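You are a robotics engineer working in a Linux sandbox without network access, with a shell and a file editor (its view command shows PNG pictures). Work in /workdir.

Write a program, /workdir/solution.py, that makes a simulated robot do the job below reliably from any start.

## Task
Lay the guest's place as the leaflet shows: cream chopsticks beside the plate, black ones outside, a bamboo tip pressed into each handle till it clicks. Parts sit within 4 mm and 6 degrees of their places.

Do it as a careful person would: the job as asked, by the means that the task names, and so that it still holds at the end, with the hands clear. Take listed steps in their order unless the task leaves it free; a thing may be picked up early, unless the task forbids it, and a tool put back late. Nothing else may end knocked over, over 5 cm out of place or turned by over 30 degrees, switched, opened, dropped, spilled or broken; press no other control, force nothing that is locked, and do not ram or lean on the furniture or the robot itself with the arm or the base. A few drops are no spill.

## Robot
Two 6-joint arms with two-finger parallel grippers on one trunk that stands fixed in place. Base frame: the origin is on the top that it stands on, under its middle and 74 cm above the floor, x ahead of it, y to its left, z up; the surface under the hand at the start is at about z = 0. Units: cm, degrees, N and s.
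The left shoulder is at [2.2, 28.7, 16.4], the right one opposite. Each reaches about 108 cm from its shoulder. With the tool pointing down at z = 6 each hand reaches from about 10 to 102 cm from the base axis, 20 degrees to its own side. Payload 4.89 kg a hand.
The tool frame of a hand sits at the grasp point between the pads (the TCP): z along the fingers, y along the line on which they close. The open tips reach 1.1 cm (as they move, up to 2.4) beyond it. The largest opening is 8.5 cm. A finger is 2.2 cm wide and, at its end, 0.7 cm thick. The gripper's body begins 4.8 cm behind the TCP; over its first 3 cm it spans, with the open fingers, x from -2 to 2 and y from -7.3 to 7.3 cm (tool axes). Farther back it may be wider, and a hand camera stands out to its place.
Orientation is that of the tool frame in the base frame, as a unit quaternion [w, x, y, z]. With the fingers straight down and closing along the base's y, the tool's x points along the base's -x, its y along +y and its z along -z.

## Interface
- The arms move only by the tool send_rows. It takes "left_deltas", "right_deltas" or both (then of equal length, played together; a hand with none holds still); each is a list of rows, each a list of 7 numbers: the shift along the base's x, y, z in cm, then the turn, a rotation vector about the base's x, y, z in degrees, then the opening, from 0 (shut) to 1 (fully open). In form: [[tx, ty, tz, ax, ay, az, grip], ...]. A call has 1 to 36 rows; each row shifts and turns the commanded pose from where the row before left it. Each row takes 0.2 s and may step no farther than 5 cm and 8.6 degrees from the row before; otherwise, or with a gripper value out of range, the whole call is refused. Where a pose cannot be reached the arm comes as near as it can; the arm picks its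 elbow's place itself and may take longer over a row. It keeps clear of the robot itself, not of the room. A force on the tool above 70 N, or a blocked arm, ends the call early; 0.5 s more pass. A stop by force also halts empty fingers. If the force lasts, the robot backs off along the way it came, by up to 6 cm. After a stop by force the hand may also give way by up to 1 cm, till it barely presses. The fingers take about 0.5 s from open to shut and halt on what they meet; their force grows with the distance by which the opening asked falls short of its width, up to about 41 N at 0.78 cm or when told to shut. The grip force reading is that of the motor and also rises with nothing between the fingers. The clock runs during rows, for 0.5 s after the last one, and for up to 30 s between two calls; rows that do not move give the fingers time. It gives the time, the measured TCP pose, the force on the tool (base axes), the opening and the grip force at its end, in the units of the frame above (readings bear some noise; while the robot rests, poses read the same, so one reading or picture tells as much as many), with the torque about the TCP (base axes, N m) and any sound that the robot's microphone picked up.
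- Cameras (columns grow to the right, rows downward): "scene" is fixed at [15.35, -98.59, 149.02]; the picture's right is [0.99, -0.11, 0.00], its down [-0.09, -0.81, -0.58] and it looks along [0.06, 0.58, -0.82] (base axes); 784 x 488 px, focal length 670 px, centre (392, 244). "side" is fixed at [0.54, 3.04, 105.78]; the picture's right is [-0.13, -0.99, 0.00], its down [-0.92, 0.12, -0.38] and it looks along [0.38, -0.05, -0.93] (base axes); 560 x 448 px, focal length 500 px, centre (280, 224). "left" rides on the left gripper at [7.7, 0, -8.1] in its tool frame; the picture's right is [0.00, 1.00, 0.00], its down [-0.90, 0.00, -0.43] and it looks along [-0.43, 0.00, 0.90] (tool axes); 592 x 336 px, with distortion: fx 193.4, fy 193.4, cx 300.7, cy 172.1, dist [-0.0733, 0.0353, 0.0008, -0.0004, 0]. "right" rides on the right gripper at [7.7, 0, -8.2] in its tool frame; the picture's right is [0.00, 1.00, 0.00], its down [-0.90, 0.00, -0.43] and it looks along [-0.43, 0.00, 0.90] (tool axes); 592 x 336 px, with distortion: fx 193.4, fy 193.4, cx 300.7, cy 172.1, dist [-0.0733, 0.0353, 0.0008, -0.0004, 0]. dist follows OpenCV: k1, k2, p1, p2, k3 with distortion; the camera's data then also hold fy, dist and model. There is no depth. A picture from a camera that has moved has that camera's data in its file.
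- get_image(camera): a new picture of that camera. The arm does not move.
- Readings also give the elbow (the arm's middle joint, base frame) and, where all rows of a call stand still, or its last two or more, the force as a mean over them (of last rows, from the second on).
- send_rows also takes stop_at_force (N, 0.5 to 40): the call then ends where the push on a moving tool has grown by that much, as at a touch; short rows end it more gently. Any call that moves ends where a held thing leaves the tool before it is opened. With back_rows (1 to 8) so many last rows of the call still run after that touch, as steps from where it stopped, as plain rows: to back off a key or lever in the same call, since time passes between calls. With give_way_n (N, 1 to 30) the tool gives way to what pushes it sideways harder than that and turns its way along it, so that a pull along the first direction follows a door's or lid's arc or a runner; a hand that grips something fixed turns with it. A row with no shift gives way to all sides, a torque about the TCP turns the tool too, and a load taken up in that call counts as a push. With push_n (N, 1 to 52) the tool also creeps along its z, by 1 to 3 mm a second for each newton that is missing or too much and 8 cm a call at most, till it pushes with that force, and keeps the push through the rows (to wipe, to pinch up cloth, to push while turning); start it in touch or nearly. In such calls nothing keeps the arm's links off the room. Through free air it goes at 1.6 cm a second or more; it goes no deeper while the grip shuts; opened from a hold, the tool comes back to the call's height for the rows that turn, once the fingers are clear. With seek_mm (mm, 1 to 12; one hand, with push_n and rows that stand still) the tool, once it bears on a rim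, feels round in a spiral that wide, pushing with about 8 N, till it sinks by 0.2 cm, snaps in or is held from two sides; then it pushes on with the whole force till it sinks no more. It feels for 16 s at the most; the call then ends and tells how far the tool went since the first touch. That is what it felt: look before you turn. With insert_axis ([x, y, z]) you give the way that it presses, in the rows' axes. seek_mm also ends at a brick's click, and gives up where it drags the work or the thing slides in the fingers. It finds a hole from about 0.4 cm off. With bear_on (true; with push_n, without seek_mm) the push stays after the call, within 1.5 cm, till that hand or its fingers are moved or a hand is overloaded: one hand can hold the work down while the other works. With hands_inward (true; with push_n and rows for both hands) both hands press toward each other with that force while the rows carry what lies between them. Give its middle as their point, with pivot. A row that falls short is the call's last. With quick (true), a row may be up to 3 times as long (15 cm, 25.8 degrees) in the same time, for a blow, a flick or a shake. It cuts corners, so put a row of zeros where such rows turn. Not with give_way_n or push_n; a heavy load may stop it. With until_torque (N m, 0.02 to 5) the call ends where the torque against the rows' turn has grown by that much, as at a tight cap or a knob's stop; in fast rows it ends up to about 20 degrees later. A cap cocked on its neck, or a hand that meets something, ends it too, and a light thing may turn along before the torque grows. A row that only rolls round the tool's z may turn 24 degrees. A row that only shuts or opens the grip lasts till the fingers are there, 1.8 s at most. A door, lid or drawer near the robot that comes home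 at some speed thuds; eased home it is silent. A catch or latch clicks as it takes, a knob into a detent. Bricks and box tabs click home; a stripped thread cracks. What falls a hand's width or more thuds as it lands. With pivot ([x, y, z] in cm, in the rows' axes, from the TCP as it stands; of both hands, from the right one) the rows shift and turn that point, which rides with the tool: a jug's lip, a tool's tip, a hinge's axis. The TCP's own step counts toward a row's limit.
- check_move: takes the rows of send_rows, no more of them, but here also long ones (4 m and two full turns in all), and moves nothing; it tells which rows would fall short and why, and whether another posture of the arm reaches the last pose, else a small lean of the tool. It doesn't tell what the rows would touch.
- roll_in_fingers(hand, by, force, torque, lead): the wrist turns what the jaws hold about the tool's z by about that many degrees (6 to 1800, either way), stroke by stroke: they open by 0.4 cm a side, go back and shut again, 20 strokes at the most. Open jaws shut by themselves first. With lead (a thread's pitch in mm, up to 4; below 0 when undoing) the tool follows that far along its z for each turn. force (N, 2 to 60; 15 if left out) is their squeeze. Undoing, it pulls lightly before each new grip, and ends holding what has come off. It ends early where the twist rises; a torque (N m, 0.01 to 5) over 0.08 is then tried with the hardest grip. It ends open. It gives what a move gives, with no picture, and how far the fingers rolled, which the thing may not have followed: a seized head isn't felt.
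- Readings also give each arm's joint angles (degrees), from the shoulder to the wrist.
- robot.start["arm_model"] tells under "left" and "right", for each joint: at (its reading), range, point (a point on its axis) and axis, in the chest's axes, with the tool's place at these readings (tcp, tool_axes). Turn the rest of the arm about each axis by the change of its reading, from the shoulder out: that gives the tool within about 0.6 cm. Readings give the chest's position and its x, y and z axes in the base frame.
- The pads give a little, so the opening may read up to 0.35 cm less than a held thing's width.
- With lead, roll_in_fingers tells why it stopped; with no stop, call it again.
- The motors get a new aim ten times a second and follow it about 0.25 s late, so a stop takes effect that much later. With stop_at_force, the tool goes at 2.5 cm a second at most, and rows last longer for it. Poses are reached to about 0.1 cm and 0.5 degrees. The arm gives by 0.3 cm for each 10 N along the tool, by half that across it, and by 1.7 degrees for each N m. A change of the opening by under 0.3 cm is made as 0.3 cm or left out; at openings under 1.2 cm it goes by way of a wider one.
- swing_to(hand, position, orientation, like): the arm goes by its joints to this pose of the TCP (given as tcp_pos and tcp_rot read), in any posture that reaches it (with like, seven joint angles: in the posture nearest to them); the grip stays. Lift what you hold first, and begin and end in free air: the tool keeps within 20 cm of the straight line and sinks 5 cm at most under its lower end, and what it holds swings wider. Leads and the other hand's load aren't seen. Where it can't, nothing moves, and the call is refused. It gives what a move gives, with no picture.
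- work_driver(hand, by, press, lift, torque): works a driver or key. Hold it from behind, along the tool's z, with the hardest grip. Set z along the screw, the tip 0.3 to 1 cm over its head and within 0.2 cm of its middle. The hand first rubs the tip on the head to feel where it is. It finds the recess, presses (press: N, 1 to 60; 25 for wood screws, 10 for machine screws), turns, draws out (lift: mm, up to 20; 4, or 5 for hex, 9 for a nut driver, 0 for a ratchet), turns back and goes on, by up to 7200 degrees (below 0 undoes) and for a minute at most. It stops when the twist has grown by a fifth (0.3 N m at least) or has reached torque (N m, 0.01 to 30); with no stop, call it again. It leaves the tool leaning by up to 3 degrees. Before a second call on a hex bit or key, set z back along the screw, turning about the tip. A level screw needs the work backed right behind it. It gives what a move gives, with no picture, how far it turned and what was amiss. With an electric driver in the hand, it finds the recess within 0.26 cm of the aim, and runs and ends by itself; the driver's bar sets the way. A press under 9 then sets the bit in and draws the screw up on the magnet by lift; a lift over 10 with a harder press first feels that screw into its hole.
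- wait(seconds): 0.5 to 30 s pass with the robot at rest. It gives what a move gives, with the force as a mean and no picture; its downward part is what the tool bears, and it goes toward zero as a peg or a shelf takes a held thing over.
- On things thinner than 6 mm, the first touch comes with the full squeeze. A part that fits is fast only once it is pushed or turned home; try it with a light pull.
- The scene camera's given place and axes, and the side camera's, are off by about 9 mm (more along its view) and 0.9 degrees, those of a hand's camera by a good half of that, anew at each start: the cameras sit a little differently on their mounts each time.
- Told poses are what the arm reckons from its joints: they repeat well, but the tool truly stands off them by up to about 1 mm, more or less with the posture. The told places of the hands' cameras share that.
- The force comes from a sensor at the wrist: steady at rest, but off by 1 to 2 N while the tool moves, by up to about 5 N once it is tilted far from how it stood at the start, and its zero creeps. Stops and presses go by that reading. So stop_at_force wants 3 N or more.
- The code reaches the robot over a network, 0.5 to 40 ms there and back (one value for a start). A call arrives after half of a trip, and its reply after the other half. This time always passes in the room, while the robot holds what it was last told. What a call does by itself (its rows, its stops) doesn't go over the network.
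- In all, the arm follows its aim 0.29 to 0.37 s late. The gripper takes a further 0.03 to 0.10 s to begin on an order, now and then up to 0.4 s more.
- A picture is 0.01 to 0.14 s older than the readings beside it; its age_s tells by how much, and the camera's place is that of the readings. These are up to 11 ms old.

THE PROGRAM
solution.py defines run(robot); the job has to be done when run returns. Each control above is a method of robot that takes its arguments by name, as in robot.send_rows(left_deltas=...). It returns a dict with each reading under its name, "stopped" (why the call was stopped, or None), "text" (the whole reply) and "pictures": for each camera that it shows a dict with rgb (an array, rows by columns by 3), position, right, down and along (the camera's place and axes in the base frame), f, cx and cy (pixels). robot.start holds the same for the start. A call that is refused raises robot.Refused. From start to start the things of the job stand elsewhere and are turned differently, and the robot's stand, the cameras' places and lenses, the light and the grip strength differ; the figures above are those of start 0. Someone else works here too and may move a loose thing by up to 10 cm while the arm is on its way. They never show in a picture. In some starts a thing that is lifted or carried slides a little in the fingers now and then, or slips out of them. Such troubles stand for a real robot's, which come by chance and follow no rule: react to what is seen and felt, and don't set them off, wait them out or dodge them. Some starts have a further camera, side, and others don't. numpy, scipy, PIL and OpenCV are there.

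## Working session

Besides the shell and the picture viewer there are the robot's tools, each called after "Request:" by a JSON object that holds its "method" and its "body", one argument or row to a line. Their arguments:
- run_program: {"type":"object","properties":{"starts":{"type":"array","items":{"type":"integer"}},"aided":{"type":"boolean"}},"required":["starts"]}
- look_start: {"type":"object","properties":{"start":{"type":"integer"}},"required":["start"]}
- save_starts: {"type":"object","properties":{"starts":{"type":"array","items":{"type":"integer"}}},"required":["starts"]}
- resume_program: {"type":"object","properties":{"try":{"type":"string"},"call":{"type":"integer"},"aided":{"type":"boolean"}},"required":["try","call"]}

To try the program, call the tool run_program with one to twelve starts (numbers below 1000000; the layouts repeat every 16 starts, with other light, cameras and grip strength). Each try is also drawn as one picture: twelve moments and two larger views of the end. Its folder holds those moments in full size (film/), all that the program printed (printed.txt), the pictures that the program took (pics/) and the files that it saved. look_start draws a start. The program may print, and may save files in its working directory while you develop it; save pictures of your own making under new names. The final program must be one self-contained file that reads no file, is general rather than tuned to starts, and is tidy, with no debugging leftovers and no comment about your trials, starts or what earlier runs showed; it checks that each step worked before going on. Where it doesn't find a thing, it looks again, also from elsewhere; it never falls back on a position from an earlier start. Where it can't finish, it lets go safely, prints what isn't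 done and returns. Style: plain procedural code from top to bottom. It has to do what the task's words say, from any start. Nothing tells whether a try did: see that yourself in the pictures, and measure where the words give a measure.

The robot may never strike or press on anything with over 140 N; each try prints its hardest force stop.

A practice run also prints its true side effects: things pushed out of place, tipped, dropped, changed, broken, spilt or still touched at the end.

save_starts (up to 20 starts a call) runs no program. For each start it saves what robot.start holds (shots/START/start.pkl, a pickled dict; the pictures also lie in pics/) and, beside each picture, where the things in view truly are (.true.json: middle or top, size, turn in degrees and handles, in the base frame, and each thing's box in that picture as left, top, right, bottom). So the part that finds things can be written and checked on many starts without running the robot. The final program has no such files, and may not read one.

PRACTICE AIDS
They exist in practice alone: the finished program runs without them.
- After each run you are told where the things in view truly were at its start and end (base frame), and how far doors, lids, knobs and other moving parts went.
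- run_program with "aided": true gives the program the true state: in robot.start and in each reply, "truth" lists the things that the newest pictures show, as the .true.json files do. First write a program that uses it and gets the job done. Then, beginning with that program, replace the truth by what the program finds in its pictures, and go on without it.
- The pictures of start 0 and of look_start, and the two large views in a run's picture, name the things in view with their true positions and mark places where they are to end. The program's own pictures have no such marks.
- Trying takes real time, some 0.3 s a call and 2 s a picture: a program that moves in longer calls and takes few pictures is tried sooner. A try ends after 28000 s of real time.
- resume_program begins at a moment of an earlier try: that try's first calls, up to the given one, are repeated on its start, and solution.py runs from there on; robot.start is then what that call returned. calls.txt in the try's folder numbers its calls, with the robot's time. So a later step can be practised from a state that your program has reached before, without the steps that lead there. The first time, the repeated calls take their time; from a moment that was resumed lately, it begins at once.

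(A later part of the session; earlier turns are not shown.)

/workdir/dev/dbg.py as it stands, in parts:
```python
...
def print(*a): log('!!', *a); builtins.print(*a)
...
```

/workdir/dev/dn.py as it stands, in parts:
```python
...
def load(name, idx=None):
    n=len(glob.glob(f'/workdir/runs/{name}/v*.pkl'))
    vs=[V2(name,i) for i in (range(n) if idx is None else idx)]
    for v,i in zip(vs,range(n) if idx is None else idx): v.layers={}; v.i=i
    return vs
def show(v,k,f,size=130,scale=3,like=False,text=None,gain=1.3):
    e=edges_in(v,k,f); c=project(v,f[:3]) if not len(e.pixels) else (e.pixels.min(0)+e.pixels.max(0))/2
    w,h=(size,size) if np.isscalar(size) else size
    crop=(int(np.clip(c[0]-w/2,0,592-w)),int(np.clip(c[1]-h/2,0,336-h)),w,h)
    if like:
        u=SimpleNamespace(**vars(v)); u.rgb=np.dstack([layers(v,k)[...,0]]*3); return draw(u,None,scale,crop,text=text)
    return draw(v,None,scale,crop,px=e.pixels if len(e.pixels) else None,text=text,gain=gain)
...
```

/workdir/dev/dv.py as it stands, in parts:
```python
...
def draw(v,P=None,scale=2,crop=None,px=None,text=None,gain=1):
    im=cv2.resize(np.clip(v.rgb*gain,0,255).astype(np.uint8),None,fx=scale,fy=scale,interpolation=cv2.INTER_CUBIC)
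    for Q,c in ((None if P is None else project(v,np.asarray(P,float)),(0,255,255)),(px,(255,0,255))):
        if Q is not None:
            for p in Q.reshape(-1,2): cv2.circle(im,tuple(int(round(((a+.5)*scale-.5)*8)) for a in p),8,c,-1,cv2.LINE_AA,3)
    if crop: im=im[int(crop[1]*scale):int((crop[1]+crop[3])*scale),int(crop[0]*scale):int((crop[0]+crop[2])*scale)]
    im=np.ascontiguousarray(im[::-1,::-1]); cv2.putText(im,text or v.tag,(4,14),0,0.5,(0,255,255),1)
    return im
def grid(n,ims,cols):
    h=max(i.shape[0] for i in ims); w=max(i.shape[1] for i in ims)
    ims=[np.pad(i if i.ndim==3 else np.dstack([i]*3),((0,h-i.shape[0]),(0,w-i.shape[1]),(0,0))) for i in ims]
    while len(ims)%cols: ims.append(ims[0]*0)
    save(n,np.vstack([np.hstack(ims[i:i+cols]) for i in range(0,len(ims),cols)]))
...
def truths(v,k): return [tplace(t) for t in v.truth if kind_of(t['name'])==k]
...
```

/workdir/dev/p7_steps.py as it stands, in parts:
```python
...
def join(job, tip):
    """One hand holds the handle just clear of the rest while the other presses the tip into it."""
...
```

```bash
cd /workdir/dev; cat p4_search.py p6_survey.py
```

```text
# ---------------------------------------------------------------- searching

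def likeness_at(view, kind, points):
    return sample(layers(view, kind), project(view, points))[..., 0] / 255 * in_sight(view, points)


def outside(kind, place, points):
    """How far the points lie outside the thing's footprint, and whether they lie beyond one of its ends."""
    length, width, _, radius = SHAPES[kind]
    along, across = np.abs(np.moveaxis(to_thing(place, points), -1, 0)[:2])
    return np.hypot(np.maximum(along - length, 0), np.maximum(across - width, 0)) - radius, along > length


def search(view, kind, count, free):
    """Rough places, the likeliest first, where a thing of the kind may lie on the free ground."""
    length, width, top, radius = SHAPES[kind]
    ground = likeness_at(view, kind, GROUND + (STORED[kind] + top) * UP).astype(np.float32)
    span = CELL * np.arange(-(cells := int((np.hypot(length, width) + radius + 1) / CELL)), cells + 1)
    patch = np.stack(np.meshgrid(span, span, [0.0], indexing="ij"), -1)[:, :, 0]
    best, yaws = np.zeros(ground.shape), np.zeros(ground.shape)
    for yaw in range(0, 180, 4) if length else (0,):
        gap, beyond = outside(kind, displaced(ORIGIN, yaw=yaw), patch)
        body, band = gap <= 0, ((gap > 0.1) & (gap < 0.7)) * (1 + beyond * length / (width + 1))
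        score = cv2.filter2D(ground, -1, (body / body.sum() - band / band.sum()).astype(np.float32))
        yaws[score > best] = yaw
        best = np.maximum(best, score)
    best *= free & in_sight(view, GROUND)
    places = []
    while len(places) < count and best.max() > 0.12:
        cell = np.unravel_index(best.argmax(), best.shape)
        places.append(np.r_[GROUND[cell][:2], STORED[kind], yaws[cell], 0.0])
        best[outside(kind, places[-1], GROUND)[0] < 1.2] = 0
    return places


def showing(views, kind, place):
    """The three nearest views that have the whole of a thin thing in sight, or most of another."""
    share = 0.93 if kind in STICKS else 0.7
    whole = [view for view in views if in_sight(view, to_base(place, outline(kind, to_thing(place, view.at))[0])).mean() > share]
    return sorted(whole, key=lambda view: np.linalg.norm(view.at - place[:3]))[:3]


def facing(views, kind, place):
    """Above zero if a view shows a handle's yellow ferrule, or a tip's thick end, where the place has it."""
    middles, width, height = ((-1.8, 1.8), 0.5, 0.0) if kind == "tip" else ((FERRULE + 0.7, FERRULE - 0.9), 0.2, 0.3)
    patches = np.array([to_base(place, [(middle + x, y, height) for x in (-0.4, -0.2, 0, 0.2, 0.4) for y in np.linspace(-width, width, 7)])
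                        for middle in middles])
    steps = []
    for view in views:
        if in_sight(view, patches).all():
            colours = sample(layers(view, kind), project(view, patches)) + 8
            steps.append(-np.diff(np.mean(colours[..., 0] / 255 if kind == "tip" else np.log(colours[..., 2] / colours[..., 3]), 1))[0])
    return max(steps, default=0.0)


def doubt(views, kind, place):
    """What speaks against a long thing being there: a handle that has no ferrule, or another that runs on past its ends."""
    length, _, height, _ = SHAPES[kind]
    if kind in HANDLES:
        return 3 * max(0.4 - facing(views, kind, place), 0)
    beyond = np.array([to_base(place, [(end * (length + x), 0, height) for x in np.linspace(0.4, 2.0, 9)]) for end in (-1, 1)])
    return np.mean([likeness_at(view, kind, beyond).mean(1).max() for view in showing(views, kind, place)] or [1]) if length else 0.0


def confirmed(views, kind, place):
    """Fits a thing at any height near the place, to two or more views. Gives how surely it is there, and where."""
    near = showing(views, kind, place)
    if len(near) < 2:
        return 0.0, place
    place = fit_thing(near, kind, place, (1.5, 1.2, 1.8, 4, 8))
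    if kind in STICKS and facing(views, kind, turned_about(place)) > facing(views, kind, place):
        place = fit_thing(near, kind, turned_about(place), (1.0, 0.5, 0.8, 2, 4))
    return np.mean(sorted(clarity(view, kind, place) for view in near)[-2:]) - doubt(views, kind, place), place


def find_things(views, kind, count, free):
    """The places of up to that many things of the kind on the free ground."""
    rough, found = [], []
    for view in views:
        for place in search(view, kind, count + 4, free):
            if showing([view], kind, place):
                for start in (place, turned_about(place)) if kind in STICKS else (place,):
                    fit = match([view], kind, start, np.array([1.5, 0.6, 0, 4, 0]), 0.3)
                    rough.append((clarity(view, kind, fit) - doubt(views, kind, fit), fit))
    for score, place in sorted(rough, key=lambda entry: -entry[0])[:12 * count]:
        if score > 0.35 and all(outside(kind, known, place[None, :3])[0][0] > 1.0 for _, known in found):
            score, place = confirmed(views, kind, place)
            on_ground = free.flat[np.linalg.norm(GROUND - place[:3], axis=2).argmin()] and 0 < place[2] < STORED[kind] + 1.5
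            if score > SURE[kind] and on_ground and all(outside(kind, known, place[None, :3])[0][0] > 0.3 for _, known in found):
                found.append((score, place))
    return [place for _, place in sorted(found, key=lambda entry: -entry[0])[:count]]


def search_board(view, covered, yaws):
    """The rough place at which the board's gold lines best match the fine lines on red in the picture."""
    gold = view.rgb[..., 1] - view.rgb[..., 2]
    ridges = np.clip(cv2.GaussianBlur(gold, (0, 0), 0.8) - cv2.GaussianBlur(gold, (0, 0), 2.5), 0, 4)
    ridges *= ndimage.maximum_filter(layers(view, "board")[..., 0], 7) / 255
    ground = sample(ridges, project(view, GROUND + BOARD_TOP * UP)) * in_sight(view, GROUND + BOARD_TOP * UP)
    ground = cv2.GaussianBlur(ground, (0, 0), 1.5)
    matches = []
    for yaw in yaws:
        template = np.zeros((181, 181), np.float32)
        template[tuple(np.round(to_base(displaced(ORIGIN, yaw=yaw), gold_lines(covered)[0])[:, :2].T / CELL).astype(int) + 90)] = 1
        score = cv2.filter2D(ground, -1, template / template.sum(), borderType=cv2.BORDER_CONSTANT)
        matches.append((score.max(), *GROUND[np.unravel_index(score.argmax(), score.shape)][:2], BOARD_TOP, yaw, 0.0))
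    return np.array(max(matches)[1:])


def table_grey(views, board):
    """The colour of the table round the board."""
    ring = to_base(board, [(u, v, -BOARD_TOP) for u in range(-20, 21) for v in range(-17, 18) if abs(u) > 18 or abs(v) > 15])
    return np.median(np.vstack([sample(view.rgb, project(view, ring))[in_sight(view, ring)] for view in views]), 0)


def find_leaflet(view, board):
    """The leaflet's foot: the long edge behind the board at which the grey table turns to white paper."""
    line = np.outer(np.arange(-19, 19.1, 0.5), [0, 1, 0])
    feet = [np.array([x, board[1], 0, yaw, 0]) for x in np.arange(board[0] + 15, 70, CELL) for yaw in range(-8, 9)]
    near, far = (likeness_at(view, "cream", np.array([to_base(foot, line + [step, 0, 0]) for foot in feet])) for step in (-0.6, 0.6))
    return feet[np.median(far - near, 1).argmax()]


# ---------------------------------------------------------------- looking the table over

def sight(views, kind, place, slack):
    """The place of a part that should be about there."""
    place = fit_thing(views, kind, place, slack)
    if max(clarity(view, kind, place) for view in views) < 0.5:
        raise Setback(f"no {kind} part is where one was expected")
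    return place


def sight_board(job, view):
    board, _, count = fit_board([view], job.board, job.mount[view.hand], job.covered, FREE_BOARD)
    if count < 25 or np.hypot(*(board - job.board)[:2]) > 1.0:
        raise Setback("the board has moved")
    job.board = board


def error(job, part, place):
    """How far a part at this place is from where it belongs; a turn counts by how far it shifts the ends."""
    goal = target(job, part)
    turn = wrap(place[3] - goal[3], 180 if part.kind == "rest" else 360)
    return max(np.hypot(*(place - goal)[:2]), abs(np.radians(turn)) * SHAPES[part.kind][0] / 2)


def inspect(job, hand, part):
    """Looks down on a part that has been laid and measures it against the board."""
    yaws = sorted(part.place[3] + np.arange(0, 360, 90 if part.kind in RIMS else 180), key=lambda yaw: abs(wrap(yaw - job.aim[hand][3])))
    view = look_from(job, hand, [camera_pose(part.place[:3] + 21 * UP - 2 * heading(yaw), yaw, tilt) for tilt in (15, 0) for yaw in yaws])
    sight_board(job, view)
    part.place = sight([view], part.kind, part.place, (2.5, 1.0, 0, 5, 0))
    if part.mate and part.mate.clicked:
        part.mate.place = displaced(part.place, SEATED)
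    return error(job, part, part.place)


def find_board(job, hand):
    """Finds the board from high up. Its gold lines tell which side is the guest's; once parts cover them, it is
    taken not to have turned about."""
    yaws = job.board[3] + np.arange(-44, 45, 2) if job.covered else np.arange(-180, 180, 2)
    for x, y, yaw in ((30, 0, 0), (28, 10, -30), (28, -10, 30)):
        view = look_from(job, hand, [camera_pose([x, y, 46], yaw, tilt) for tilt in (8, 0)])
        board, mount = search_board(view, job.covered, yaws), job.mount[hand]
        board, _, count = fit_board([view], board, mount, job.covered, FREE_BOARD if mount.any() else FREE_BOTH, (5, 3, 1.5))
        if count > 0.35 * len(gold_lines(job.covered)[0]):
            job.board = board
            return view
    raise Setback("the board is not to be seen")


def calibrate(job, hand):
    """Turns the hand about its axis above the board, which shows just how the camera sits on it."""
    views = [look_from(job, hand, [np.r_[job.board[:2], 15, yaw * SIDE[hand], 0, 0]]) for yaw in (-90, 0, 90)]
    board, mount, count = fit_board(views, job.board, np.zeros(6), (), FREE_BOTH, (12, 8, 5, 3, 1.5))
    if count < 350:
        raise Setback(f"the {hand} camera does not see the board's lines")
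    job.board, job.mount[hand], job.grey[hand] = board, mount, table_grey(views, board)


def note_fixtures(job, view):
    """What the hands must keep off: the leaning leaflet, the wall on the left, and the camera pole with its clamp."""
    leaflet = displaced(find_leaflet(view, job.board), slope=63)
    job.fixtures = [(displaced(leaflet, 14.8), (15, 28, 0.1, 0)), (np.array([30, job.board[1] + 106, 0, 0, 0]), (100, 50, 100, 0)),
                    (np.array([3.0, 0, 5, 0, 0]), (9, 5, 6, 0)), (ORIGIN, (0, 0, 100, 5))]
    job.table = to_thing(np.r_[leaflet[:4], 0], GROUND)[..., 0] < -0.5


def settled(job, part, place):
    """The place, at the exact height and slope of the part's tray or of its place on the board if it is near those."""
    goal = target(job, part)
    for height, slope in ([(goal[2], goal[4])] if error(job, part, place) < 1.0 else []) + [(STORED[part.kind], 0.0)]:
        if abs(place[2] - height) < (0.55 if part.kind in STICKS else 0.25) and abs(place[4] - slope) < 4.5:
            return np.r_[place[:2], height, place[3], slope]
    return place


def find_parts(job, views):
    """Looks for each part that is still to lay where it was last seen, and for the others all over the table."""
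    loose = [part for part in job.parts if not (part.done or part.clicked)]
    for part in loose:
        if part.place is not None:
            score, place = confirmed(views, part.kind, part.place)
            part.place = settled(job, part, place) if score > SURE[part.kind] else None
    for kind in ("plate", "cup", "rest", *STICKS):
        for part in job.parts:
            if part.clicked:
                part.place = None if part.mate.place is None else displaced(part.mate.place, SEATED)
        missing = [part for part in loose if part.kind == kind and part.place is None]
        taken = [outside(part.kind, part.place, GROUND)[0] > 0.6 for part in job.parts
                 if part.kind in (kind, "plate", "cup") and part.place is not None]
        taken += [outside("rest", target(job, job.parts[0]), GROUND)[0] > 1.0] if kind == "tip" else []
        places = find_things(views, kind, len(missing), np.all([job.table, *taken], 0)) if missing else []
        for part, place in zip(missing, sorted(places, key=lambda place: np.hypot(*(place - job.board)[:2]))):
            part.place = settled(job, part, place)


def sweep(job, hand, vantages):
    """Views from those of the places that the hand can get to."""
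    park(job, other(hand))
    set_jaws(job, hand, JAWS)
    if not job.mount[hand].any():
        calibrate(job, hand)
    views = []
    for ahead, out, height, yaw in vantages:
        point = np.array([job.board[0] + ahead, job.board[1] + out * SIDE[hand], height])
        with suppress(Setback):
            views.append(look_from(job, hand, [camera_pose(point, yaw * SIDE[hand] + turn, 8) for turn in (0, 180)]))
    return views


def survey(job):
    """Finds the board, checks the parts that have been laid, and finds the others, from further places if need be."""
    park(job, "right")
    set_jaws(job, "left", JAWS)
    if not job.mount["left"].any():
        find_board(job, "left")
        calibrate(job, "left")
    overview = find_board(job, "left")
    if not job.fixtures:
        note_fixtures(job, overview)
    for part in job.parts:
        if part.kind == "tip":
            part.done = part.clicked and part.mate.done
        elif part.done:
            part.done, part.place = False, target(job, part)
            with suppress(Setback):
                part.done = inspect(job, "left", part) < TOLERANCE
    if all(part.done for part in job.parts):
        return
    views = sweep(job, "left", SWEEPS[0])
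    for hand, vantages in zip(("right", "left", "right", "left", "right"), (SWEEPS[0], SWEEPS[1], SWEEPS[1], SWEEPS[2], SWEEPS[2])):
        views += sweep(job, hand, vantages)
        find_parts(job, views)
        if all(part.place is not None for part in job.parts):
            return
    raise Setback("not found: " + ", ".join(part.name for part in job.parts if part.place is None))
```

```bash
cd /workdir/dev; cat dbg.py kin.py dn.py ed.py ts.py; ls ../runs | tail -30
```

```text
# ======== debugging wrappers (development only)
import pickle, sys, time, traceback, builtins
np.set_printoptions(precision=2, suppress=True, linewidth=220)
_LOG = open('log.txt', 'w', buffering=1)
def log(*a): builtins.print(*a, file=_LOG)
def print(*a): log('!!', *a); builtins.print(*a)
def kind_of(name):
    for k, n in (('cream', 'cream'), ('black', 'black'), ('tip', 'bamboo'), ('rest', 'k rest'), ('plate', 'plate'), ('cup', 'cup'), ('board', 'board')):
        if n in name: return k
def tplace(t):
    k = kind_of(t['name']); c = list(t['centre'])
    if k in ('cream', 'black', 'tip'): return np.array(c + [t['yaw'] + 90, 90 - t['tilt']], float)
    if k == 'board': c[2] = 1.0
    return np.array(c + [t['yaw'], t['tilt']], float)
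class Stop(Exception): pass
class Spy:
    def __init__(s, robot): s.r = robot; s.last = {}; s.n = {}
    def __getattr__(s, name):
        f = getattr(s.r, name)
        if name not in ('get_image', 'send_rows', 'check_move', 'wait'): return f
        def g(**k):
            s.n[name] = s.n.get(name, 0) + 1
            s.last[name] = r = f(**k); return r
        return g
_look, _send, _run, _reachable, _sight, _go, _inspect, _survey, _feel = look, send, run, reachable, sight, go, inspect, survey, feel
ROUNDS = 3; _N = [0]; _JOB = [None]; STOP_AFTER_SURVEY = False
def _stack(n=4):
    f = sys._getframe(2); names = []
    while f and len(names) < n:
        if not f.f_code.co_name.startswith(('<', '_', 'wrapped')) and f.f_code.co_name not in ('run', 'look_from', 'work', 'paths') and f.f_code.co_name not in names: names.append(f.f_code.co_name)
        f = f.f_back
    return names
def look(job, hand):
    _JOB[0] = job
    v = _look(job, hand)
    v.truth = job.robot.last['get_image'].get('truth') or []
    if _N[0] == 0: log('get_image keys', list(job.robot.last['get_image']))
    d = {a: b for a, b in vars(v).items() if a != 'layers'}
    d['rgb'] = v.rgb.astype(np.uint8); d['aim'] = job.aim[hand]; d['by'] = _stack(3)
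    d['board'] = job.board; d['mount'] = dict(job.mount); d['t'] = job.reply.get('t'); d['covered'] = set(job.covered)
    d['parts'] = [(p.name, p.kind, p.place) for p in job.parts]; d['pose'] = measured_pose(job, hand)
    d['load'] = {h: l and (l.part.name, l.part.kind, riding(l.part.place, l.pose, measured_pose(job, h))) for h, l in job.load.items()}
    pickle.dump(d, open(f'v{_N[0]:03d}.pkl', 'wb')); log(f'  [v{_N[0]:03d} {hand} {" ".join(d["by"])} call {sum(job.robot.n.values())}]'); _N[0] += 1
    return v
def _terr(truth, kind, place):
    ts = [tplace(t) for t in truth if kind_of(t['name']) == kind]
    if not ts: return None
    t = min(ts, key=lambda t: np.linalg.norm(t[:3] - place[:3]))
    if kind in RIMS: return np.r_[place[:3] - t[:3], t[4]]
    return np.r_[to_thing(t, place[:3]), wrap(place[3] - t[3], 180 if kind == 'rest' else 360), place[4] - t[4]]
def sight(views, kind, place, slack):
    try: f = _sight(views, kind, place, slack)
    except Setback:
        log('     sight FAILED', kind, 'exp-truth', _terr(views[0].truth, kind, place)); raise
    log('     sight', kind, 'moved', np.r_[to_thing(place, f[:3]), f[3:] - place[3:]], 'err', _terr(views[0].truth, kind, f), 'clar', np.array([clarity(v, kind, f) for v in views]))
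    return f
def inspect(job, hand, part):
    e = _inspect(job, hand, part); truth = job.robot.last['get_image'].get('truth') or []
    b = [tplace(t) for t in truth if kind_of(t['name']) == 'board']
    log('     inspect', part.name, round(e, 2), to_thing(job.board, part.place[:3])[:2] - part.goal[:2], 'board err', (job.board - b[0])[[0, 1]] if b else None)
    return e
def survey(job):
    t = time.process_time(); log('== survey t', job.reply['t']); truth = {}
    n0 = _N[0]
    try: _survey(job)
    except Setback as e:
        if not STOP_AFTER_SURVEY: raise
        print(e)
    finally:
        for k in range(n0, _N[0]):
            for x in pickle.load(open(f'v{k:03d}.pkl', 'rb'))['truth']: truth[x['name'], tuple(x['centre'])] = x
        log('   board', job.board, 'mount', job.mount, 'cpu', round(time.process_time() - t), 'leaf', job.fixtures and job.fixtures[0][0])
        for p in job.parts: log('   stock', p.name, p.place, p.done, None if p.place is None else _terr(list(truth.values()), p.kind, p.place))
    if STOP_AFTER_SURVEY: raise Stop
def send(job, hand, rows, **o):
    s = _send(job, hand, rows, **o)
    extra = [l for l in job.reply['text'].split('\n') if not l.startswith(('t:', 'left_', 'right_', 'chest', 'left joints', 'right joints', 'truth'))]
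    if extra: log('  >>', job.reply['t'], hand, ' '.join(_stack()[1:]), ':', ' | '.join(extra).replace("the force on the tool changed by as much as was asked; the commanded pose now lies on the row's line, as far along as the tool got", 'touch')[:300], reading(job, hand, 'ft_force'), reading(job, hand, 'width'))
    return s
def go(job, hand, *poses, **o):
    try: _go(job, hand, *poses, **o)
    finally:
        miss = measured_pose(job, hand) - unwound(hand, poses[-1])
        if np.abs(miss[:3]).max() > 0.06 or np.abs(miss[3:]).max() > 0.4: log('     miss', hand, _stack(2), miss)
def feel(job, hand, shift, force, **o):
    a = job.aim[hand]; r = _feel(job, hand, shift, force, **o); d = (job.aim[hand] - a)[:3]; n = np.linalg.norm(shift) + 1e-9
    log('     feel', hand, _stack(1), 'asked %.2f went %.2f' % (n, d @ shift / n), 'aside', d - shift * (d @ shift) / n / n, r, reading(job, hand, 'ft_force'))
    return r
def reachable(job, **paths):
    r = _reachable(job, **paths)
    if not r: log('   unreach', _stack(2), {h: np.round(p[-1]) for h, p in paths.items()}, job.robot.last['check_move']['text'].replace('\n', ' ')[:110])
    return r
def _traced(name):
    f = globals()[name]
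    def wrapped(job, part, *a):
        if name in ('lay', 'join'): log('==', name, part.name, part.place, 't', job.reply['t'])
        r = f(job, part, *a)
        if name.startswith('plan'): log('   plan', r)
        return r
    globals()[name] = wrapped
for _name in ('lay', 'join', 'plan_carry', 'plan_joining'): _traced(_name)
def _verdict(job):
    truth = job.robot.get_image(camera='scene').get('truth') or []
    for k in range(_N[0] - 1, -1, -1):
        have = {}
        for t in truth: have[t['name']] = have.get(t['name'], 0) + 1
        older = pickle.load(open(f'v{k:03d}.pkl', 'rb'))['truth']
        truth += [t for t in older if t['name'] not in have]
    b = [tplace(t) for t in truth if kind_of(t['name']) == 'board']
    if not b: return
    b = np.r_[b[0][:3], job.board[3], 0]; out = []
    for p in job.parts:
        ts = [to_thing(b, tplace(t)[:3]) - p.goal[:3] for t in truth if kind_of(t['name']) == p.kind]
        out.append(min((np.linalg.norm(t) for t in ts), default=99)); log('final', p.name, min(ts, key=np.linalg.norm) if ts else None)
    print('errors', np.array(out))
def run(robot):
    spy = Spy(robot); t = time.time()
    try: _run(spy)
    except Stop: pass
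    except Exception: print(traceback.format_exc()[-600:])
    if not STOP_AFTER_SURVEY: _verdict(_JOB[0])
    print('calls', spy.n, 'real', round(time.time() - t), 'cpu', round(time.process_time()))
import numpy as np
from scipy.spatial.transform import Rotation as Rot
DOWN = np.array([[-1., 0, 0], [0, 1, 0], [0, 0, -1]])
def rz(a): c,s=np.cos(np.radians(a)),np.sin(np.radians(a)); return np.array([[c,-s,0],[s,c,0],[0,0,1]])
def ry(a): c,s=np.cos(np.radians(a)),np.sin(np.radians(a)); return np.array([[c,0,s],[0,1,0],[-s,0,c]])
def rx(a): c,s=np.cos(np.radians(a)),np.sin(np.radians(a)); return np.array([[1,0,0],[0,c,-s],[0,s,c]])
def ori(yaw,tilt=0,lean=0): return rz(yaw)@ry(tilt)@rx(lean)@DOWN
def ik(h,p,R,flip=1):
    """mirror the left arm onto the right one; returns joints & capsules"""
    M=np.diag([1,-1,1]) if h=='left' else np.eye(3)
    p=M@np.array(p,float); X,Z=M@R[:,0],M@R[:,2]; Y=M@R[:,1]
    b=np.array([6,-42,16.4]); w3=p-24.2*Z; d=w3-b; r=np.hypot(d[0],d[1])
    if r<13.4: return None
    q1=np.arctan2(d[1],d[0])-np.arcsin(13.4/r)
    e=np.array([np.cos(q1),np.sin(q1),0]); n=np.array([-e[1],e[0],0]); k=np.array([0,0,1.])
    a=np.cross(Z,n); a=flip*a/np.linalg.norm(a)
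    w2=w3-10*a; w1=w2-12.7*n
    u,v=(w1-b)@e,(w1-b)[2]; L=np.hypot(u,v)
    c=(L*L-42.5**2-39.2**2)/(2*42.5*39.2)
    if abs(c)>1: return None
    q3=np.arccos(c); q2=np.arctan2(u,v)-np.arctan2(39.2*np.sin(q3),42.5+39.2*np.cos(q3))
    sh=b+13.8*n; el=sh+42.5*(np.sin(q2)*e+np.cos(q2)*k); ef=el-13.1*n
    pitch=np.degrees(np.arctan2(a@e,a[2]))
    q4=(np.degrees(q2+q3)+90-pitch+66)%360-66
    q5=flip*np.degrees(np.arccos(np.clip(Z@n,-1,1)))
    q6=np.degrees(np.arctan2(np.cross(-a,X)@Z,-a@X))
    cam=p+7.7*X-8.1*Z
    caps={'base':(b-16.4*k,b+2*k,6.3),'sh':(b+3.8*n,b+15.8*n,6),'ua':(sh,el,5),'el':(ef+2*n,ef+14*n,5.5),'fa':(ef,w1,3.8),
      'w1':(w1-2*n,w1+12*n,4),'w2':(w2-a,w3+a,4),'w3':(w3-2*Z,w3+8*Z,4),'gr':(w3+8*Z,p-8.5*Z,4),
      'fi':(p-6*Z-4*Y,p-6*Z+4*Y,2.5),'tip':(p-5*Z,p+1*Z,1.6),'cam':(cam-1.5*Z-1*Y,cam-1.5*Z+1*Y,2.5)}
    caps={k_:(M@a_,M@b_,r_) for k_,(a_,b_,r_) in caps.items()}
    return np.array([np.degrees(q1),np.degrees(q2),np.degrees(q3),q4,q5,q6]),caps
T=np.linspace(0,1,15)[:,None]
def dist(c1,c2):
    P=c1[0]+T*(c1[1]-c1[0]); d=c2[1]-c2[0]; t=np.clip((P-c2[0])@d/(d@d),0,1)
    return np.linalg.norm(P-c2[0]-t[:,None]*d,axis=1).min()-c1[2]-c2[2]
def selfgap(c):
    return min((dist(c[a],c[b]),a,b) for a in ('w1','w2','w3','gr','fi','tip','cam') for b in ('base','sh','ua','fa') if (a,b) not in (('w1','fa'),('w2','fa')))
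def gap(c,d): return min((dist(c[a],d[b]),a,b) for a in c for b in d)
if __name__=='__main__':
    np.set_printoptions(precision=1,suppress=True)
    print(ik('left',[54.28,14.41,26.26],ori(0))[0],[15.8, 7.6, 94.3, 101.9, 90.0, 15.9])
    print(ik('right',[37.99,-32.78,7.73],ori(90,-45))[0],[-37.9, -6.8, 143.6, 104.6, 56.1, -137.9])
    print(ik('left',[26.95, 42.94, 6.41],ori(180,-10))[0],[-34.5, -30.4, 153.4, 114.8, 95.5, 145.9])
    import re
    for l in open('../runs/006_start12/printed.txt').readlines()[1:]:
        x,y,h,yaw,tilt=l.split()[:5]
        if h=='left' and float(x)>23:
            r=ik(h,[float(x),float(y),3.5],ori(float(yaw),float(tilt)))
            print(x,y,yaw,tilt,re.findall(r'row \d: .*? cm',l), r and (r[0][2].round(),selfgap(r[1])))
"""new data sets"""
from dv import *
def load(name, idx=None):
    n=len(glob.glob(f'/workdir/runs/{name}/v*.pkl'))
    vs=[V2(name,i) for i in (range(n) if idx is None else idx)]
    for v,i in zip(vs,range(n) if idx is None else idx): v.layers={}; v.i=i
    return vs
def show(v,k,f,size=130,scale=3,like=False,text=None,gain=1.3):
    e=edges_in(v,k,f); c=project(v,f[:3]) if not len(e.pixels) else (e.pixels.min(0)+e.pixels.max(0))/2
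    w,h=(size,size) if np.isscalar(size) else size
    crop=(int(np.clip(c[0]-w/2,0,592-w)),int(np.clip(c[1]-h/2,0,336-h)),w,h)
    if like:
        u=SimpleNamespace(**vars(v)); u.rgb=np.dstack([layers(v,k)[...,0]]*3); return draw(u,None,scale,crop,text=text)
    return draw(v,None,scale,crop,px=e.pixels if len(e.pixels) else None,text=text,gain=gain)
def alltruth(vs,k):
    out=[]
    for v in vs:
        for t in truths(v,k):
            if all(np.linalg.norm(t[:3]-o[:3])>0.5 for o in out): out.append(t)
    return sorted(out,key=lambda t:-t[1])
def sub(f,a,b,n=1):
    s=open(f).read(); assert s.count(a)>=1,(f,a); open(f,'w').write(s.replace(a,b) if n==0 else s.replace(a,b,n))
def between(f,start,end,new):
    s=open(f).read(); a=s.index(start); b=s.index(end,a) if end else len(s); open(f,'w').write(s[:a]+new+s[b:])
"""close sights against truth, from randomly disturbed starts"""
from dn import *
import multiprocessing as mp
def one(name):
    cv2.setNumThreads(1); out=[]; rng=np.random.default_rng(1)
    for v in load(name):
        if v.by[0] not in('take','set_down','inspect'): continue
        if v.by[0]=='set_down': k,p=v.load[v.hand][1:]
        else:
            ref=v.tcp+4.5*tool_axes(v.pose)[:,2] if v.by[0]=='take' else v.at+[*heading(v.pose[3])[:2]*2,-21]
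            _,k,p=min((q for q in v.parts if q[2] is not None),key=lambda q:np.linalg.norm(q[2][:3]-ref) if not(q[1]=='plate' and v.by[0]=='take') else abs(np.linalg.norm(q[2][:3]-ref)-6.5)+0.5)
        if not truths(v,k): continue
        T=min(truths(v,k),key=lambda t:np.linalg.norm(t[:3]-p[:3]))
        slack=(2.5,0.3,0.8*(k in RIMS),0.5,0) if v.by[0]=='set_down' else (2.5,1.0,0,5,0)
        for _ in range(2):
            S=displaced(T,*(rng.uniform(-1,1,5)*slack*[0.6,0.5,0.3,0.3,0])); f=fit_thing([v],k,S,slack)
            e=np.r_[to_thing(T,f[:3]),wrap(f[3]-T[3],180)] if k not in RIMS else np.r_[(f[:3]-T[:3])@thing_axes(np.r_[0,0,0,v.pose[3],0]),0]
            if k=='rest' and abs(wrap(T[3]-v.pose[3]))>90: e[:2]*=-1
            out.append((k,v.by[0]+('' if k not in HANDLES or v.by[0]=='inspect' else '%+d'%(round(v.pose[4]/8)*8)),v.tag,e,clarity(v,k,f)))
    return out
if __name__=='__main__':
    names=sorted(os.path.basename(p) for a in sys.argv[1:] for p in glob.glob('/workdir/runs/'+a))
    with mp.Pool(2) as p: R=sum(p.map(one,names),[])
    for key in sorted({r[:2] for r in R}):
        Q=[r for r in R if r[:2]==key]; E=np.array([r[3] for r in Q]); bad=np.abs(E[:,:2]).max(1)>0.3
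        print(*key,len(Q),'mean',E[~bad].mean(0),'sd',E[~bad].std(0),'clar min %.2f'%min(r[4] for r in Q),'BAD',[(r[2],r[3][:2]) for r,b in zip(Q,bad) if b][:4])
014_start0
015_start0
016_start0
017_start1
017_start12
017_start14
017_start7
018_start12
018_start13
019_start0
019_start1
019_start14
019_start7
020_start10
020_start11
020_start12
020_start13
020_start15
020_start2
020_start3
020_start4
020_start5
020_start6
020_start8
020_start9
021_start0
021_start1
021_start14
021_start7
022_start1
```

View /workdir/start0/pics/000_scene.png

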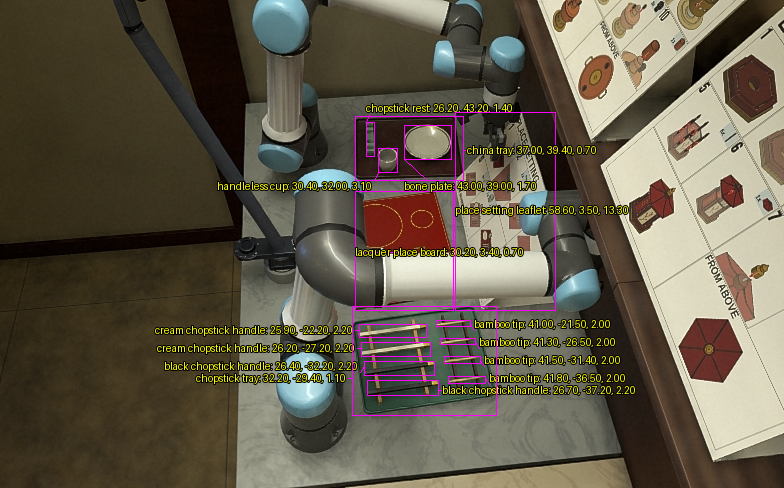

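```bash
cd /workdir/dev; cat dv.py; python3 -c "
import pickle
L=pickle.load(open('layouts.pkl','rb'))
for k in sorted(L):
    print(k, ' | '.join('%s %.0f,%.0f,%.0f'%(t['name'][:9],*t['centre'][:2],t['yaw']) for t in L[k] if 'centre' in t))
" | cut -c1-520
```

```text
import pickle, glob, sys, os, time
import numpy as np, cv2
from types import SimpleNamespace
_src=''.join(open(f).read() for f in sorted(glob.glob('/workdir/dev/p[0-9]_*.py')))
exec(compile(_src,'sol','exec'),globals())
np.set_printoptions(precision=2, suppress=True, linewidth=170)
def rdir(r): return glob.glob(f'/workdir/runs/{int(r):03d}_*')[0]
def V(r,i):
    d=pickle.load(open(f'{rdir(r)}/v{i:03d}.pkl','rb')); v=SimpleNamespace(**d); v.rgb=v.rgb.astype(np.float32); v.mounts=d['mount']; v.mount=d['mount'][v.hand]; v.tag=f'{r}/{i}'
    return mounted(v,v.mount)
def nviews(r): return len(glob.glob(rdir(r)+'/v*.pkl'))
def save(n,im): cv2.imwrite(f'/workdir/view/{n}.png',np.ascontiguousarray(np.clip(im,0,255).astype(np.uint8)[...,::-1]) if im.ndim==3 else np.clip(im,0,255).astype(np.uint8))
def draw(v,P=None,scale=2,crop=None,px=None,text=None,gain=1):
    im=cv2.resize(np.clip(v.rgb*gain,0,255).astype(np.uint8),None,fx=scale,fy=scale,interpolation=cv2.INTER_CUBIC)
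    for Q,c in ((None if P is None else project(v,np.asarray(P,float)),(0,255,255)),(px,(255,0,255))):
        if Q is not None:
            for p in Q.reshape(-1,2): cv2.circle(im,tuple(int(round(((a+.5)*scale-.5)*8)) for a in p),8,c,-1,cv2.LINE_AA,3)
    if crop: im=im[int(crop[1]*scale):int((crop[1]+crop[3])*scale),int(crop[0]*scale):int((crop[0]+crop[2])*scale)]
    im=np.ascontiguousarray(im[::-1,::-1]); cv2.putText(im,text or v.tag,(4,14),0,0.5,(0,255,255),1)
    return im
def grid(n,ims,cols):
    h=max(i.shape[0] for i in ims); w=max(i.shape[1] for i in ims)
    ims=[np.pad(i if i.ndim==3 else np.dstack([i]*3),((0,h-i.shape[0]),(0,w-i.shape[1]),(0,0))) for i in ims]
    while len(ims)%cols: ims.append(ims[0]*0)
    save(n,np.vstack([np.hstack(ims[i:i+cols]) for i in range(0,len(ims),cols)]))
def ortho(v,place,hx,hy,res,z=0):
    x,y=np.meshgrid(np.arange(-hx*res,hx*res+1)/res,np.arange(hy*res,-hy*res-1,-1)/res)
    P=to_base(np.asarray(place,float),np.stack([x,y,0*x+z],-1))
    px=project(v,P).astype(np.float32)
    return cv2.remap(v.rgb,px,None,cv2.INTER_CUBIC)
def ruled(im,hx,hy,res,gain=1.2):
    im=np.clip(im*gain,0,255).astype(np.uint8)
    for k in np.arange(-int(hx*2),int(hx*2)+1)/2:
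        x=int(round((k+hx)*res)); cv2.line(im,(x,0),(x,10 if k%1 else 18),(0,255,255),1)
        if k%1==0: cv2.putText(im,str(int(k)),(x+2,28),0,0.4,(0,255,255),1)
    for k in np.arange(-int(hy*2),int(hy*2)+1)/2:
        y=int(round((hy-k)*res)); cv2.line(im,(0,y),(10 if k%1 else 18,y),(0,255,255),1)
    return im
def old(r,n,mount=None):
    d=pickle.load(open(f'{rdir(r)}/{n}.pkl','rb'))
    v=SimpleNamespace(rgb=d['rgb'].astype(np.float32),told_at=np.array(d['position']),told_axes=Rotation.from_matrix([d['right'],d['down'],d['along']]).as_matrix(),focal=np.array([d['f'],d['fy']]),centre=np.array([d['cx'],d['cy']]),dist=d['dist'],jaws=8.5,tag=n)
    return mounted(v,np.array(mount))
MR=[-0.135, -0.199, 0.11, 0.136, 0.102, -0.222]; ML=[-0.233, 0.136, -0.04, 0.537, -0.316, -0.257]
def kind_of(name):
    for k,n in (('cream','cream'),('black','black'),('tip','bamboo'),('rest','k rest'),('plate','plate'),('cup','cup'),('board','board')):
        if n in name: return k
def tplace(t):
    k=kind_of(t['name']); c=list(t['centre'])
    if k in ('cream','black','tip'): return np.array(c+[t['yaw']+90,90-t['tilt']],float)
    if k=='board': c[2]=1.0
    return np.array(c+[t['yaw'],0],float)
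def truths(v,k): return [tplace(t) for t in v.truth if kind_of(t['name'])==k]
def V2(name,i):
    d=pickle.load(open(glob.glob(f'/workdir/runs/{name}')[0]+f'/v{i:03d}.pkl','rb')); v=SimpleNamespace(**d); v.rgb=v.rgb.astype(np.float32); v.mounts=d['mount']; v.mount=d['mount'][v.hand]; v.tag=f'{name}/{i}'.replace('_start','s')
    return mounted(v,v.mount)
def views_of(name):
    return [V2(name,i) for i in range(len(glob.glob(f'/workdir/runs/{name}/v*.pkl')))]
0 lacquer p 30,3,-86 | chopstick 26,43,-93 | bone plat 43,39,-93 | handleles 30,32,-93 | cream cho 26,-22,-87 | cream cho 26,-27,-87 | black cho 26,-32,-87 | black cho 27,-37,-87 | bamboo ti 41,-22,-87 | bamboo ti 41,-26,-87 | bamboo ti 42,-31,-87 | bamboo ti 42,-36,-87 | place set 59,4,-90 | china tra 37,39,-93 | chopstick 32,-29,-87
1 lacquer p 30,-0,-13 | chopstick 28,39,-97 | bone plat 45,34,-97 | handleles 32,28,-97 | cream cho 30,-25,-88 | cream cho 30,-30,-88 | black cho 30,-35,-88 | black cho 30,-40,-88 | bamboo ti 45,-24,-88 | bamboo ti 45,-29,-88 | bamboo ti 45,-34,-89 | bamboo ti 46,-39,-88 | place set 64,-3,-89 | chopstick 36,-32,-88 | china tra 39,35,-97
2 lacquer p 38,10,-90 | chopstick 25,45,-88 | bone plat 42,42,-88 | handleles 31,34,-88 | cream cho 31,-15,-91 | cream cho 31,-20,-91 | black cho 31,-25,-91 | black cho 30,-30,-91 | bamboo ti 46,-15,-91 | bamboo ti 46,-20,-91 | bamboo ti 46,-25,-91 | bamboo ti 46,-30,-91 | place set 65,11,-93 | chopstick 37,-23,-91 | china tra 36,42,-88
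3 lacquer p 32,4,-91 | chopstick 24,40,-84 | bone plat 41,39,-84 | handleles 30,30,-84 | cream cho 25,-22,-90 | cream cho 25,-27,-90 | black cho 25,-32,-90 | black cho 25,-37,-90 | bamboo ti 40,-22,-89 | bamboo ti 40,-27,-89 | bamboo ti 40,-32,-90 | bamboo ti 40,-37,-89 | place set 61,-0,-89 | chopstick 31,-29,-90 | china tra 35,38,-84
4 lacquer p 31,4,-92 | chopstick 24,42,-91 | bone plat 41,39,-91 | handleles 28,31,-91 | cream cho 26,-20,-92 | cream cho 26,-25,-92 | black cho 26,-30,-92 | black cho 26,-35,-92 | bamboo ti 41,-21,-92 | bamboo ti 41,-26,-92 | bamboo ti 41,-31,-92 | bamboo ti 41,-36,-92 | place set 61,-1,-90 | chopstick 32,-28,-92
5 lacquer p 33,2,-91 | chopstick 20,37,-87 | bone plat 38,35,-87 | handleles 26,26,-87 | cream cho 27,-21,-90 | cream cho 27,-26,-90 | black cho 27,-31,-90 | black cho 27,-36,-90 | bamboo ti 42,-21,-90 | bamboo ti 42,-26,-90 | bamboo ti 42,-31,-90 | bamboo ti 42,-36,-90 | place set 61,2,-90 | chopstick 33,-28,-90 | china tra 32,35,-87
6 lacquer p 37,3,-94 | chopstick 26,42,-88 | bone plat 43,39,-88 | handleles 31,31,-88 | cream cho 32,-22,-90 | cream cho 32,-27,-90 | black cho 32,-32,-90 | black cho 32,-37,-90 | bamboo ti 47,-22,-90 | bamboo ti 47,-27,-90 | bamboo ti 47,-32,-90 | bamboo ti 47,-37,-90 | place set 64,4,-90 | chopstick 38,-29,-90
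7 lacquer p 31,9,169 | chopstick 26,46,-94 | bone plat 43,42,-94 | handleles 30,35,-94 | cream cho 30,-16,-87 | cream cho 30,-21,-87 | black cho 31,-26,-87 | black cho 31,-31,-87 | bamboo ti 45,-15,-87 | bamboo ti 46,-20,-87 | bamboo ti 46,-25,-87 | bamboo ti 46,-30,-87 | place set 66,11,-94 | chopstick 36,-23,-87 | china tra 37,42,-94
8 lacquer p 33,4,-88 | chopstick 24,43,-90 | bone plat 41,40,-90 | handleles 29,32,-90 | cream cho 27,-22,-93 | cream cho 27,-27,-93 | black cho 26,-32,-93 | black cho 26,-37,-93 | bamboo ti 42,-22,-93 | bamboo ti 42,-27,-93 | bamboo ti 42,-32,-93 | bamboo ti 41,-37,-93 | place set 60,2,-92 | chopstick 32,-29,-93 | china tra 35,40,-90
9 lacquer p 33,8,-90 | chopstick 24,48,-96 | bone plat 40,44,-96 | handleles 27,37,-96 | cream cho 25,-16,-93 | cream cho 25,-21,-93 | black cho 24,-26,-93 | black cho 24,-31,-93 | bamboo ti 40,-17,-93 | bamboo ti 40,-22,-93 | bamboo ti 40,-27,-93 | bamboo ti 39,-32,-93 | place set 59,3,-87 | chopstick 31,-24,-93 | china tra 34,44,-96
10 lacquer p 35,-2,-95 | chopstick 25,35,-91 | bone plat 42,32,-91 | handleles 29,24,-91 | cream cho 32,-26,-90 | cream cho 32,-31,-90 | black cho 32,-36,-90 | black cho 32,-41,-90 | bamboo ti 47,-26,-90 | bamboo ti 47,-31,-90 | bamboo ti 47,-36,-90 | bamboo ti 47,-41,-90 | place set 66,1,-89 | chopstick 38,-34,-90 | china tra 36,32,-91
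11 lacquer p 32,3,-89 | chopstick 24,41,-83 | bone plat 41,40,-83 | handleles 30,31,-83 | cream cho 27,-21,-90 | cream cho 27,-26,-90 | black cho 27,-31,-90 | black cho 27,-36,-90 | bamboo ti 42,-21,-90 | bamboo ti 42,-26,-90 | bamboo ti 42,-31,-90 | bamboo ti 42,-36,-90 | place set 61,-0,-91 | chopstick 33,-28,-90 | china tra 35,39,-83
12 lacquer p 32,3,-90 | chopstick 20,44,-91 | bone plat 37,40,-91 | handleles 24,33,-91 | cream cho 24,-22,-88 | cream cho 25,-27,-88 | black cho 25,-32,-88 | black cho 25,-37,-88 | bamboo ti 40,-22,-88 | bamboo ti 40,-27,-88 | bamboo ti 40,-32,-88 | bamboo ti 40,-37,-88 | place set 59,-2,-87
13 lacquer p 33,4,-90 | chopstick 20,39,-89 | bone plat 37,36,-89 | handleles 25,28,-89 | cream cho 27,-21,-90 | cream cho 27,-26,-90 | black cho 27,-31,-90 | black cho 27,-36,-90 | bamboo ti 42,-21,-90 | bamboo ti 42,-26,-90 | bamboo ti 42,-31,-90 | bamboo ti 42,-36,-90 | place set 60,4,-90 | chopstick 33,-28,-90 | china tra 31,36,-89
14 lacquer p 30,-1,86 | chopstick 26,36,-88 | bone plat 43,34,-88 | handleles 31,26,-88 | cream cho 32,-26,-90 | cream cho 32,-31,-90 | black cho 32,-36,-90 | black cho 32,-41,-90 | bamboo ti 47,-26,-90 | bamboo ti 47,-31,-90 | bamboo ti 47,-36,-90 | bamboo ti 47,-41,-90 | place set 66,-1,-90 | chopstick 38,-34,-90 | china tra 37,34,-88
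15 lacquer p 33,4,-88 | chopstick 23,43,-96 | bone plat 40,38,-96 | handleles 27,32,-96 | cream cho 24,-22,-86 | cream cho 25,-27,-86 | black cho 25,-32,-86 | black cho 26,-37,-86 | bamboo ti 40,-21,-86 | bamboo ti 40,-26,-86 | bamboo ti 40,-31,-86 | bamboo ti 40,-36,-86 | place set 61,-0,-90 | china tra 34,39,-96 | chopstick 31,-29,-86
```

```bash
cd /workdir/dev; time python3 ts.py '021_*' '019_*' 2>&1 | cut -c1-260
```

```text
/workdir/dev/ts.py:26: RuntimeWarning: Mean of empty slice.
  print(*key,len(Q),'mean',E[~bad].mean(0),'sd',E[~bad].std(0),'clar min %.2f'%min(r[4] for r in Q),'BAD',[(r[2],r[3][:2]) for r,b in zip(Q,bad) if b][:4])
numpy/_core/_methods.py:136: RuntimeWarning: invalid value encountered in divide
  ret = um.true_divide(
numpy/_core/_methods.py:222: RuntimeWarning: Degrees of freedom <= 0 for slice
  ret = _var(a, axis=axis, dtype=dtype, out=out, ddof=ddof,
numpy/_core/_methods.py:180: RuntimeWarning: invalid value encountered in divide
  arrmean = um.true_divide(arrmean, div, out=arrmean,
numpy/_core/_methods.py:211: RuntimeWarning: invalid value encountered in divide
  ret = um.true_divide(
black inspect 34 mean [ 0.   -0.    0.    0.12] sd [0.08 0.04 0.   0.48] clar min 0.88 BAD []
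black set_down+0 8 mean [ 0.01  0.06 -0.    0.04] sd [0.03 0.04 0.   0.23] clar min 1.21 BAD []
black set_down+8 6 mean [ 0.    0.08 -0.    0.14] sd [0.03 0.02 0.   0.05] clar min 1.27 BAD []
black set_down-16 4 mean [ 0.27  0.02 -0.    0.04] sd [0.03 0.01 0.   0.05] clar min 1.20 BAD []
black take+0 2 mean [-0.01  0.06 -0.    0.01] sd [0.   0.   0.   0.01] clar min 0.97 BAD []
black take+8 12 mean [-0.01  0.05 -0.   -0.27] sd [0.06 0.04 0.   0.4 ] clar min 1.03 BAD []
black take-16 2 mean [nan nan nan nan] sd [nan nan nan nan] clar min 0.77 BAD [('021s0/70', array([0.31, 0.02])), ('021s0/70', array([0.31, 0.02]))]
black take-8 2 mean [nan nan nan nan] sd [nan nan nan nan] clar min 0.72 BAD [('021s0/58', array([0.31, 0.16])), ('021s0/58', array([0.32, 0.14]))]
cream inspect 32 mean [0.02 0.01 0.   0.02] sd [0.06 0.05 0.   0.3 ] clar min 1.13 BAD [('021s0/43', array([-0.32,  0.05]))]
cream set_down+0 4 mean [-0.03  0.   -0.   -0.07] sd [0.03 0.01 0.   0.14] clar min 1.24 BAD []
cream set_down+24 4 mean [-0.09 -0.02 -0.    0.32] sd [0.   0.06 0.   0.4 ] clar min 1.36 BAD []
cream set_down+8 8 mean [-0.    0.05 -0.    0.1 ] sd [0.03 0.03 0.   0.42] clar min 1.21 BAD []
cream take+0 2 mean [ 0.06  0.05  0.   -0.1 ] sd [0. 0. 0. 0.] clar min 1.14 BAD []
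cream take+24 4 mean [-0.03  0.02  0.    0.37] sd [0.08 0.01 0.   0.04] clar min 1.28 BAD []
cream take+8 10 mean [ 0.09  0.03  0.   -0.17] sd [0.03 0.03 0.   0.12] clar min 1.18 BAD []
cup set_down 6 mean [nan nan nan nan] sd [nan nan nan nan] clar min 0.20 BAD [('021s0/78', array([1.56, 1.54])), ('021s0/78', array([2.15, 0.07])), ('021s0/96', array([4.61, 1.81])), ('021s0/96', array([4.72, 2.36]))]
cup take 6 mean [ 0.04 -0.    0.    0.  ] sd [0.03 0.02 0.   0.  ] clar min 1.02 BAD []
rest inspect 14 mean [0.02 0.03 0.   0.31] sd [0.04 0.05 0.   0.68] clar min 1.18 BAD []
rest set_down 54 mean [-0.    0.01  0.   -0.04] sd [0.07 0.05 0.   0.47] clar min 0.78 BAD [('021s1/37', array([2.15, 0.08]))]
rest take 18 mean [ 0.02  0.05  0.   -0.21] sd [0.04 0.05 0.   0.28] clar min 1.10 BAD []
tip take 14 mean [-0.    0.02  0.   -0.18] sd [0.03 0.04 0.   0.24] clar min 1.34 BAD []
real	0m11.334s
user	0m21.198s
sys	0m1.059s
```

```bash
cd /workdir/dev; grep -n -A32 "== join tip 3" ../runs/021_start0/log.txt | cut -c1-200
```

```text
233:== join tip 3 [ 41.49 -31.38   2.     2.86   0.  ] t 472.5
234-     miss left ['travel', 'park'] [-0.03 -0.05 -0.07 -0.11 -0.   -0.46]
235-   plan ('right', array([ 0.94,  0.  ,  1.61,  0.  , 20.  ,  0.  ]), array([-2.8 ,  0.  ,  2.11,  0.  , -8.  ,  0.  ]))
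236-     miss right ['travel', 'take'] [-0.08  0.1  -0.02  0.13  0.06 -0.17]
237-  [v056 right take join call 331]
238-     sight tip moved [-0.03  0.03  0.   -0.24  0.  ] err [-0.03  0.04  0.   -0.38  0.  ] clar [1.52]
239-     miss right ['take', 'join'] [ 0.01 -0.02 -0.07 -0.09  0.06 -0.13]
240-     feel right ['take'] asked 3.97 went 4.00 aside [ 0.04  0.03 -0.02] False [ 0.1 -0.2  1. ]
241-     miss right ['join'] [ 0.    0.08 -0.05 -0.    0.    0.  ]
242-     miss right ['travel', 'join'] [-0.07  0.02  0.01  0.18 -0.09  0.18]
243-   unreach ['look_from_aside', 'join'] {'left': array([ 38., -19.,   9.,   4., -10.,   0.])} left hand would fall short: row 1, 2 (row 1: the arm would meet the other arm; short by 16.2 cm and 3.0
244-   unreach ['look_from_aside', 'join'] {'left': array([ 34., -19.,   9.,   4., -10.,   0.])} left hand would fall short: row 1, 2 (row 1: the arm would meet the other arm; short by 14.6 cm and 3.0
245-   unreach ['look_from_aside', 'join'] {'left': array([ 30., -20.,   9.,   4., -10.,   0.])} left hand would fall short: row 2 (row 2: the arm would meet the other arm; short by 5.0 cm and 0.0 deg
246-     miss left ['travel', 'look_from_aside'] [-0.08 -0.05 -0.02 -0.07  0.01  0.27]
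247-  [v057 left look_from_aside join call 346]
248-  [v058 left take join call 349]
249-     sight black moved [0.21 0.11 0.   1.44 0.  ] err [0.38 0.14 0.04 2.06 0.1 ] clar [0.73]
250-     miss left ['take', 'join'] [ 0.03 -0.06  0.02 -0.2  -0.19 -0.18]
251-     feel left ['take'] asked 4.01 went 4.08 aside [ 0.02 -0.15 -0.  ] False [-0.4  0.5  0.1]
252-  [v059 right join call 354]
253-     sight tip moved [ 0.01  0.06  0.18  0.   -0.39] err [-0.03  0.01  0.18  1.73 -0.2 ] clar [1.4  0.76]
254-     sight black moved [-0.28 -0.06 -0.   -0.87  0.  ] err [ 0.02  0.1  -0.01 -0.81  0.1 ] clar [1.45]
255-  >> 515.5 right press_home join : heard: snap [9.9 1.5 0.2] 0.53
256-     feel right ['press_home'] asked 2.60 went 2.28 aside [ 0.01 -0.05 -0.04] False [9.9 1.5 0.2]
257-     feel right ['press_home'] asked 0.50 went 0.24 aside [-0.    0.    0.01] False [3.6 0.5 1.3]
258-     miss right ['release', 'join'] [-0.06  0.   -0.07 -0.    0.    0.  ]
259-  [v060 left set_down join call 360]
260-     sight black moved [-0.06 -0.12 -0.   -0.02  0.  ] err [ 0.31  0.03 -0.02  0.04  1.1 ] clar [1.12]
261-  >> 522.8 left set_down join : stopped in row 6 (left hand): touch [0.3 0.6 1.7] 0.89
262-     feel left ['set_down'] asked 1.06 went 0.37 aside [ 0. -0. -0.] True [0.3 0.6 1.7]
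263-     miss left ['travel', 'park'] [-0.08  0.03 -0.1  -0.23  0.    0.34]
264-  [v061 right inspect join call 369]
265-     sight black moved [-0.35 -0.07 -0.    0.05  0.  ] err [-0.04 -0.05  0.02  0.62  0.1 ] clar [0.9]
```

```bash
cd /workdir/dev; cat > t12.py <<'E'
from dn import *
ims=[]
for i,k in ((58,'black'),(60,'black'),(70,'black'),(43,'cream')):
    v=load('021_start0',[i])[0]
    ts=truths(v,k); T=min(ts,key=lambda t:np.linalg.norm(t[:2]-v.tcp[:2]))
    print(i,T,v.pose)
    ims.append(draw(v,None,2,(196,0,200,336),gain=1.6))
    ims.append(show(v,k,T,size=(200,336),scale=2,gain=1.6))
grid('a',ims,4)
E
python3 t12.py
```

```text
58 [28.6 -6.8  2.   3.   4. ] [ 24.86  -7.     8.36   3.81 -11.72  -0.04]
60 [28.6 -6.8  2.4  5.   3. ] [ 26.06  -7.02   4.24   4.75 -12.29  -0.17]
70 [28.7 -9.5  2.   5.   4. ] [ 24.84  -9.8    8.38   3.64 -12.3    0.41]
43 [28.3 -0.5  2.   4.   4. ] [31.48 -0.2  13.12  4.04 14.95 -0.05]
```

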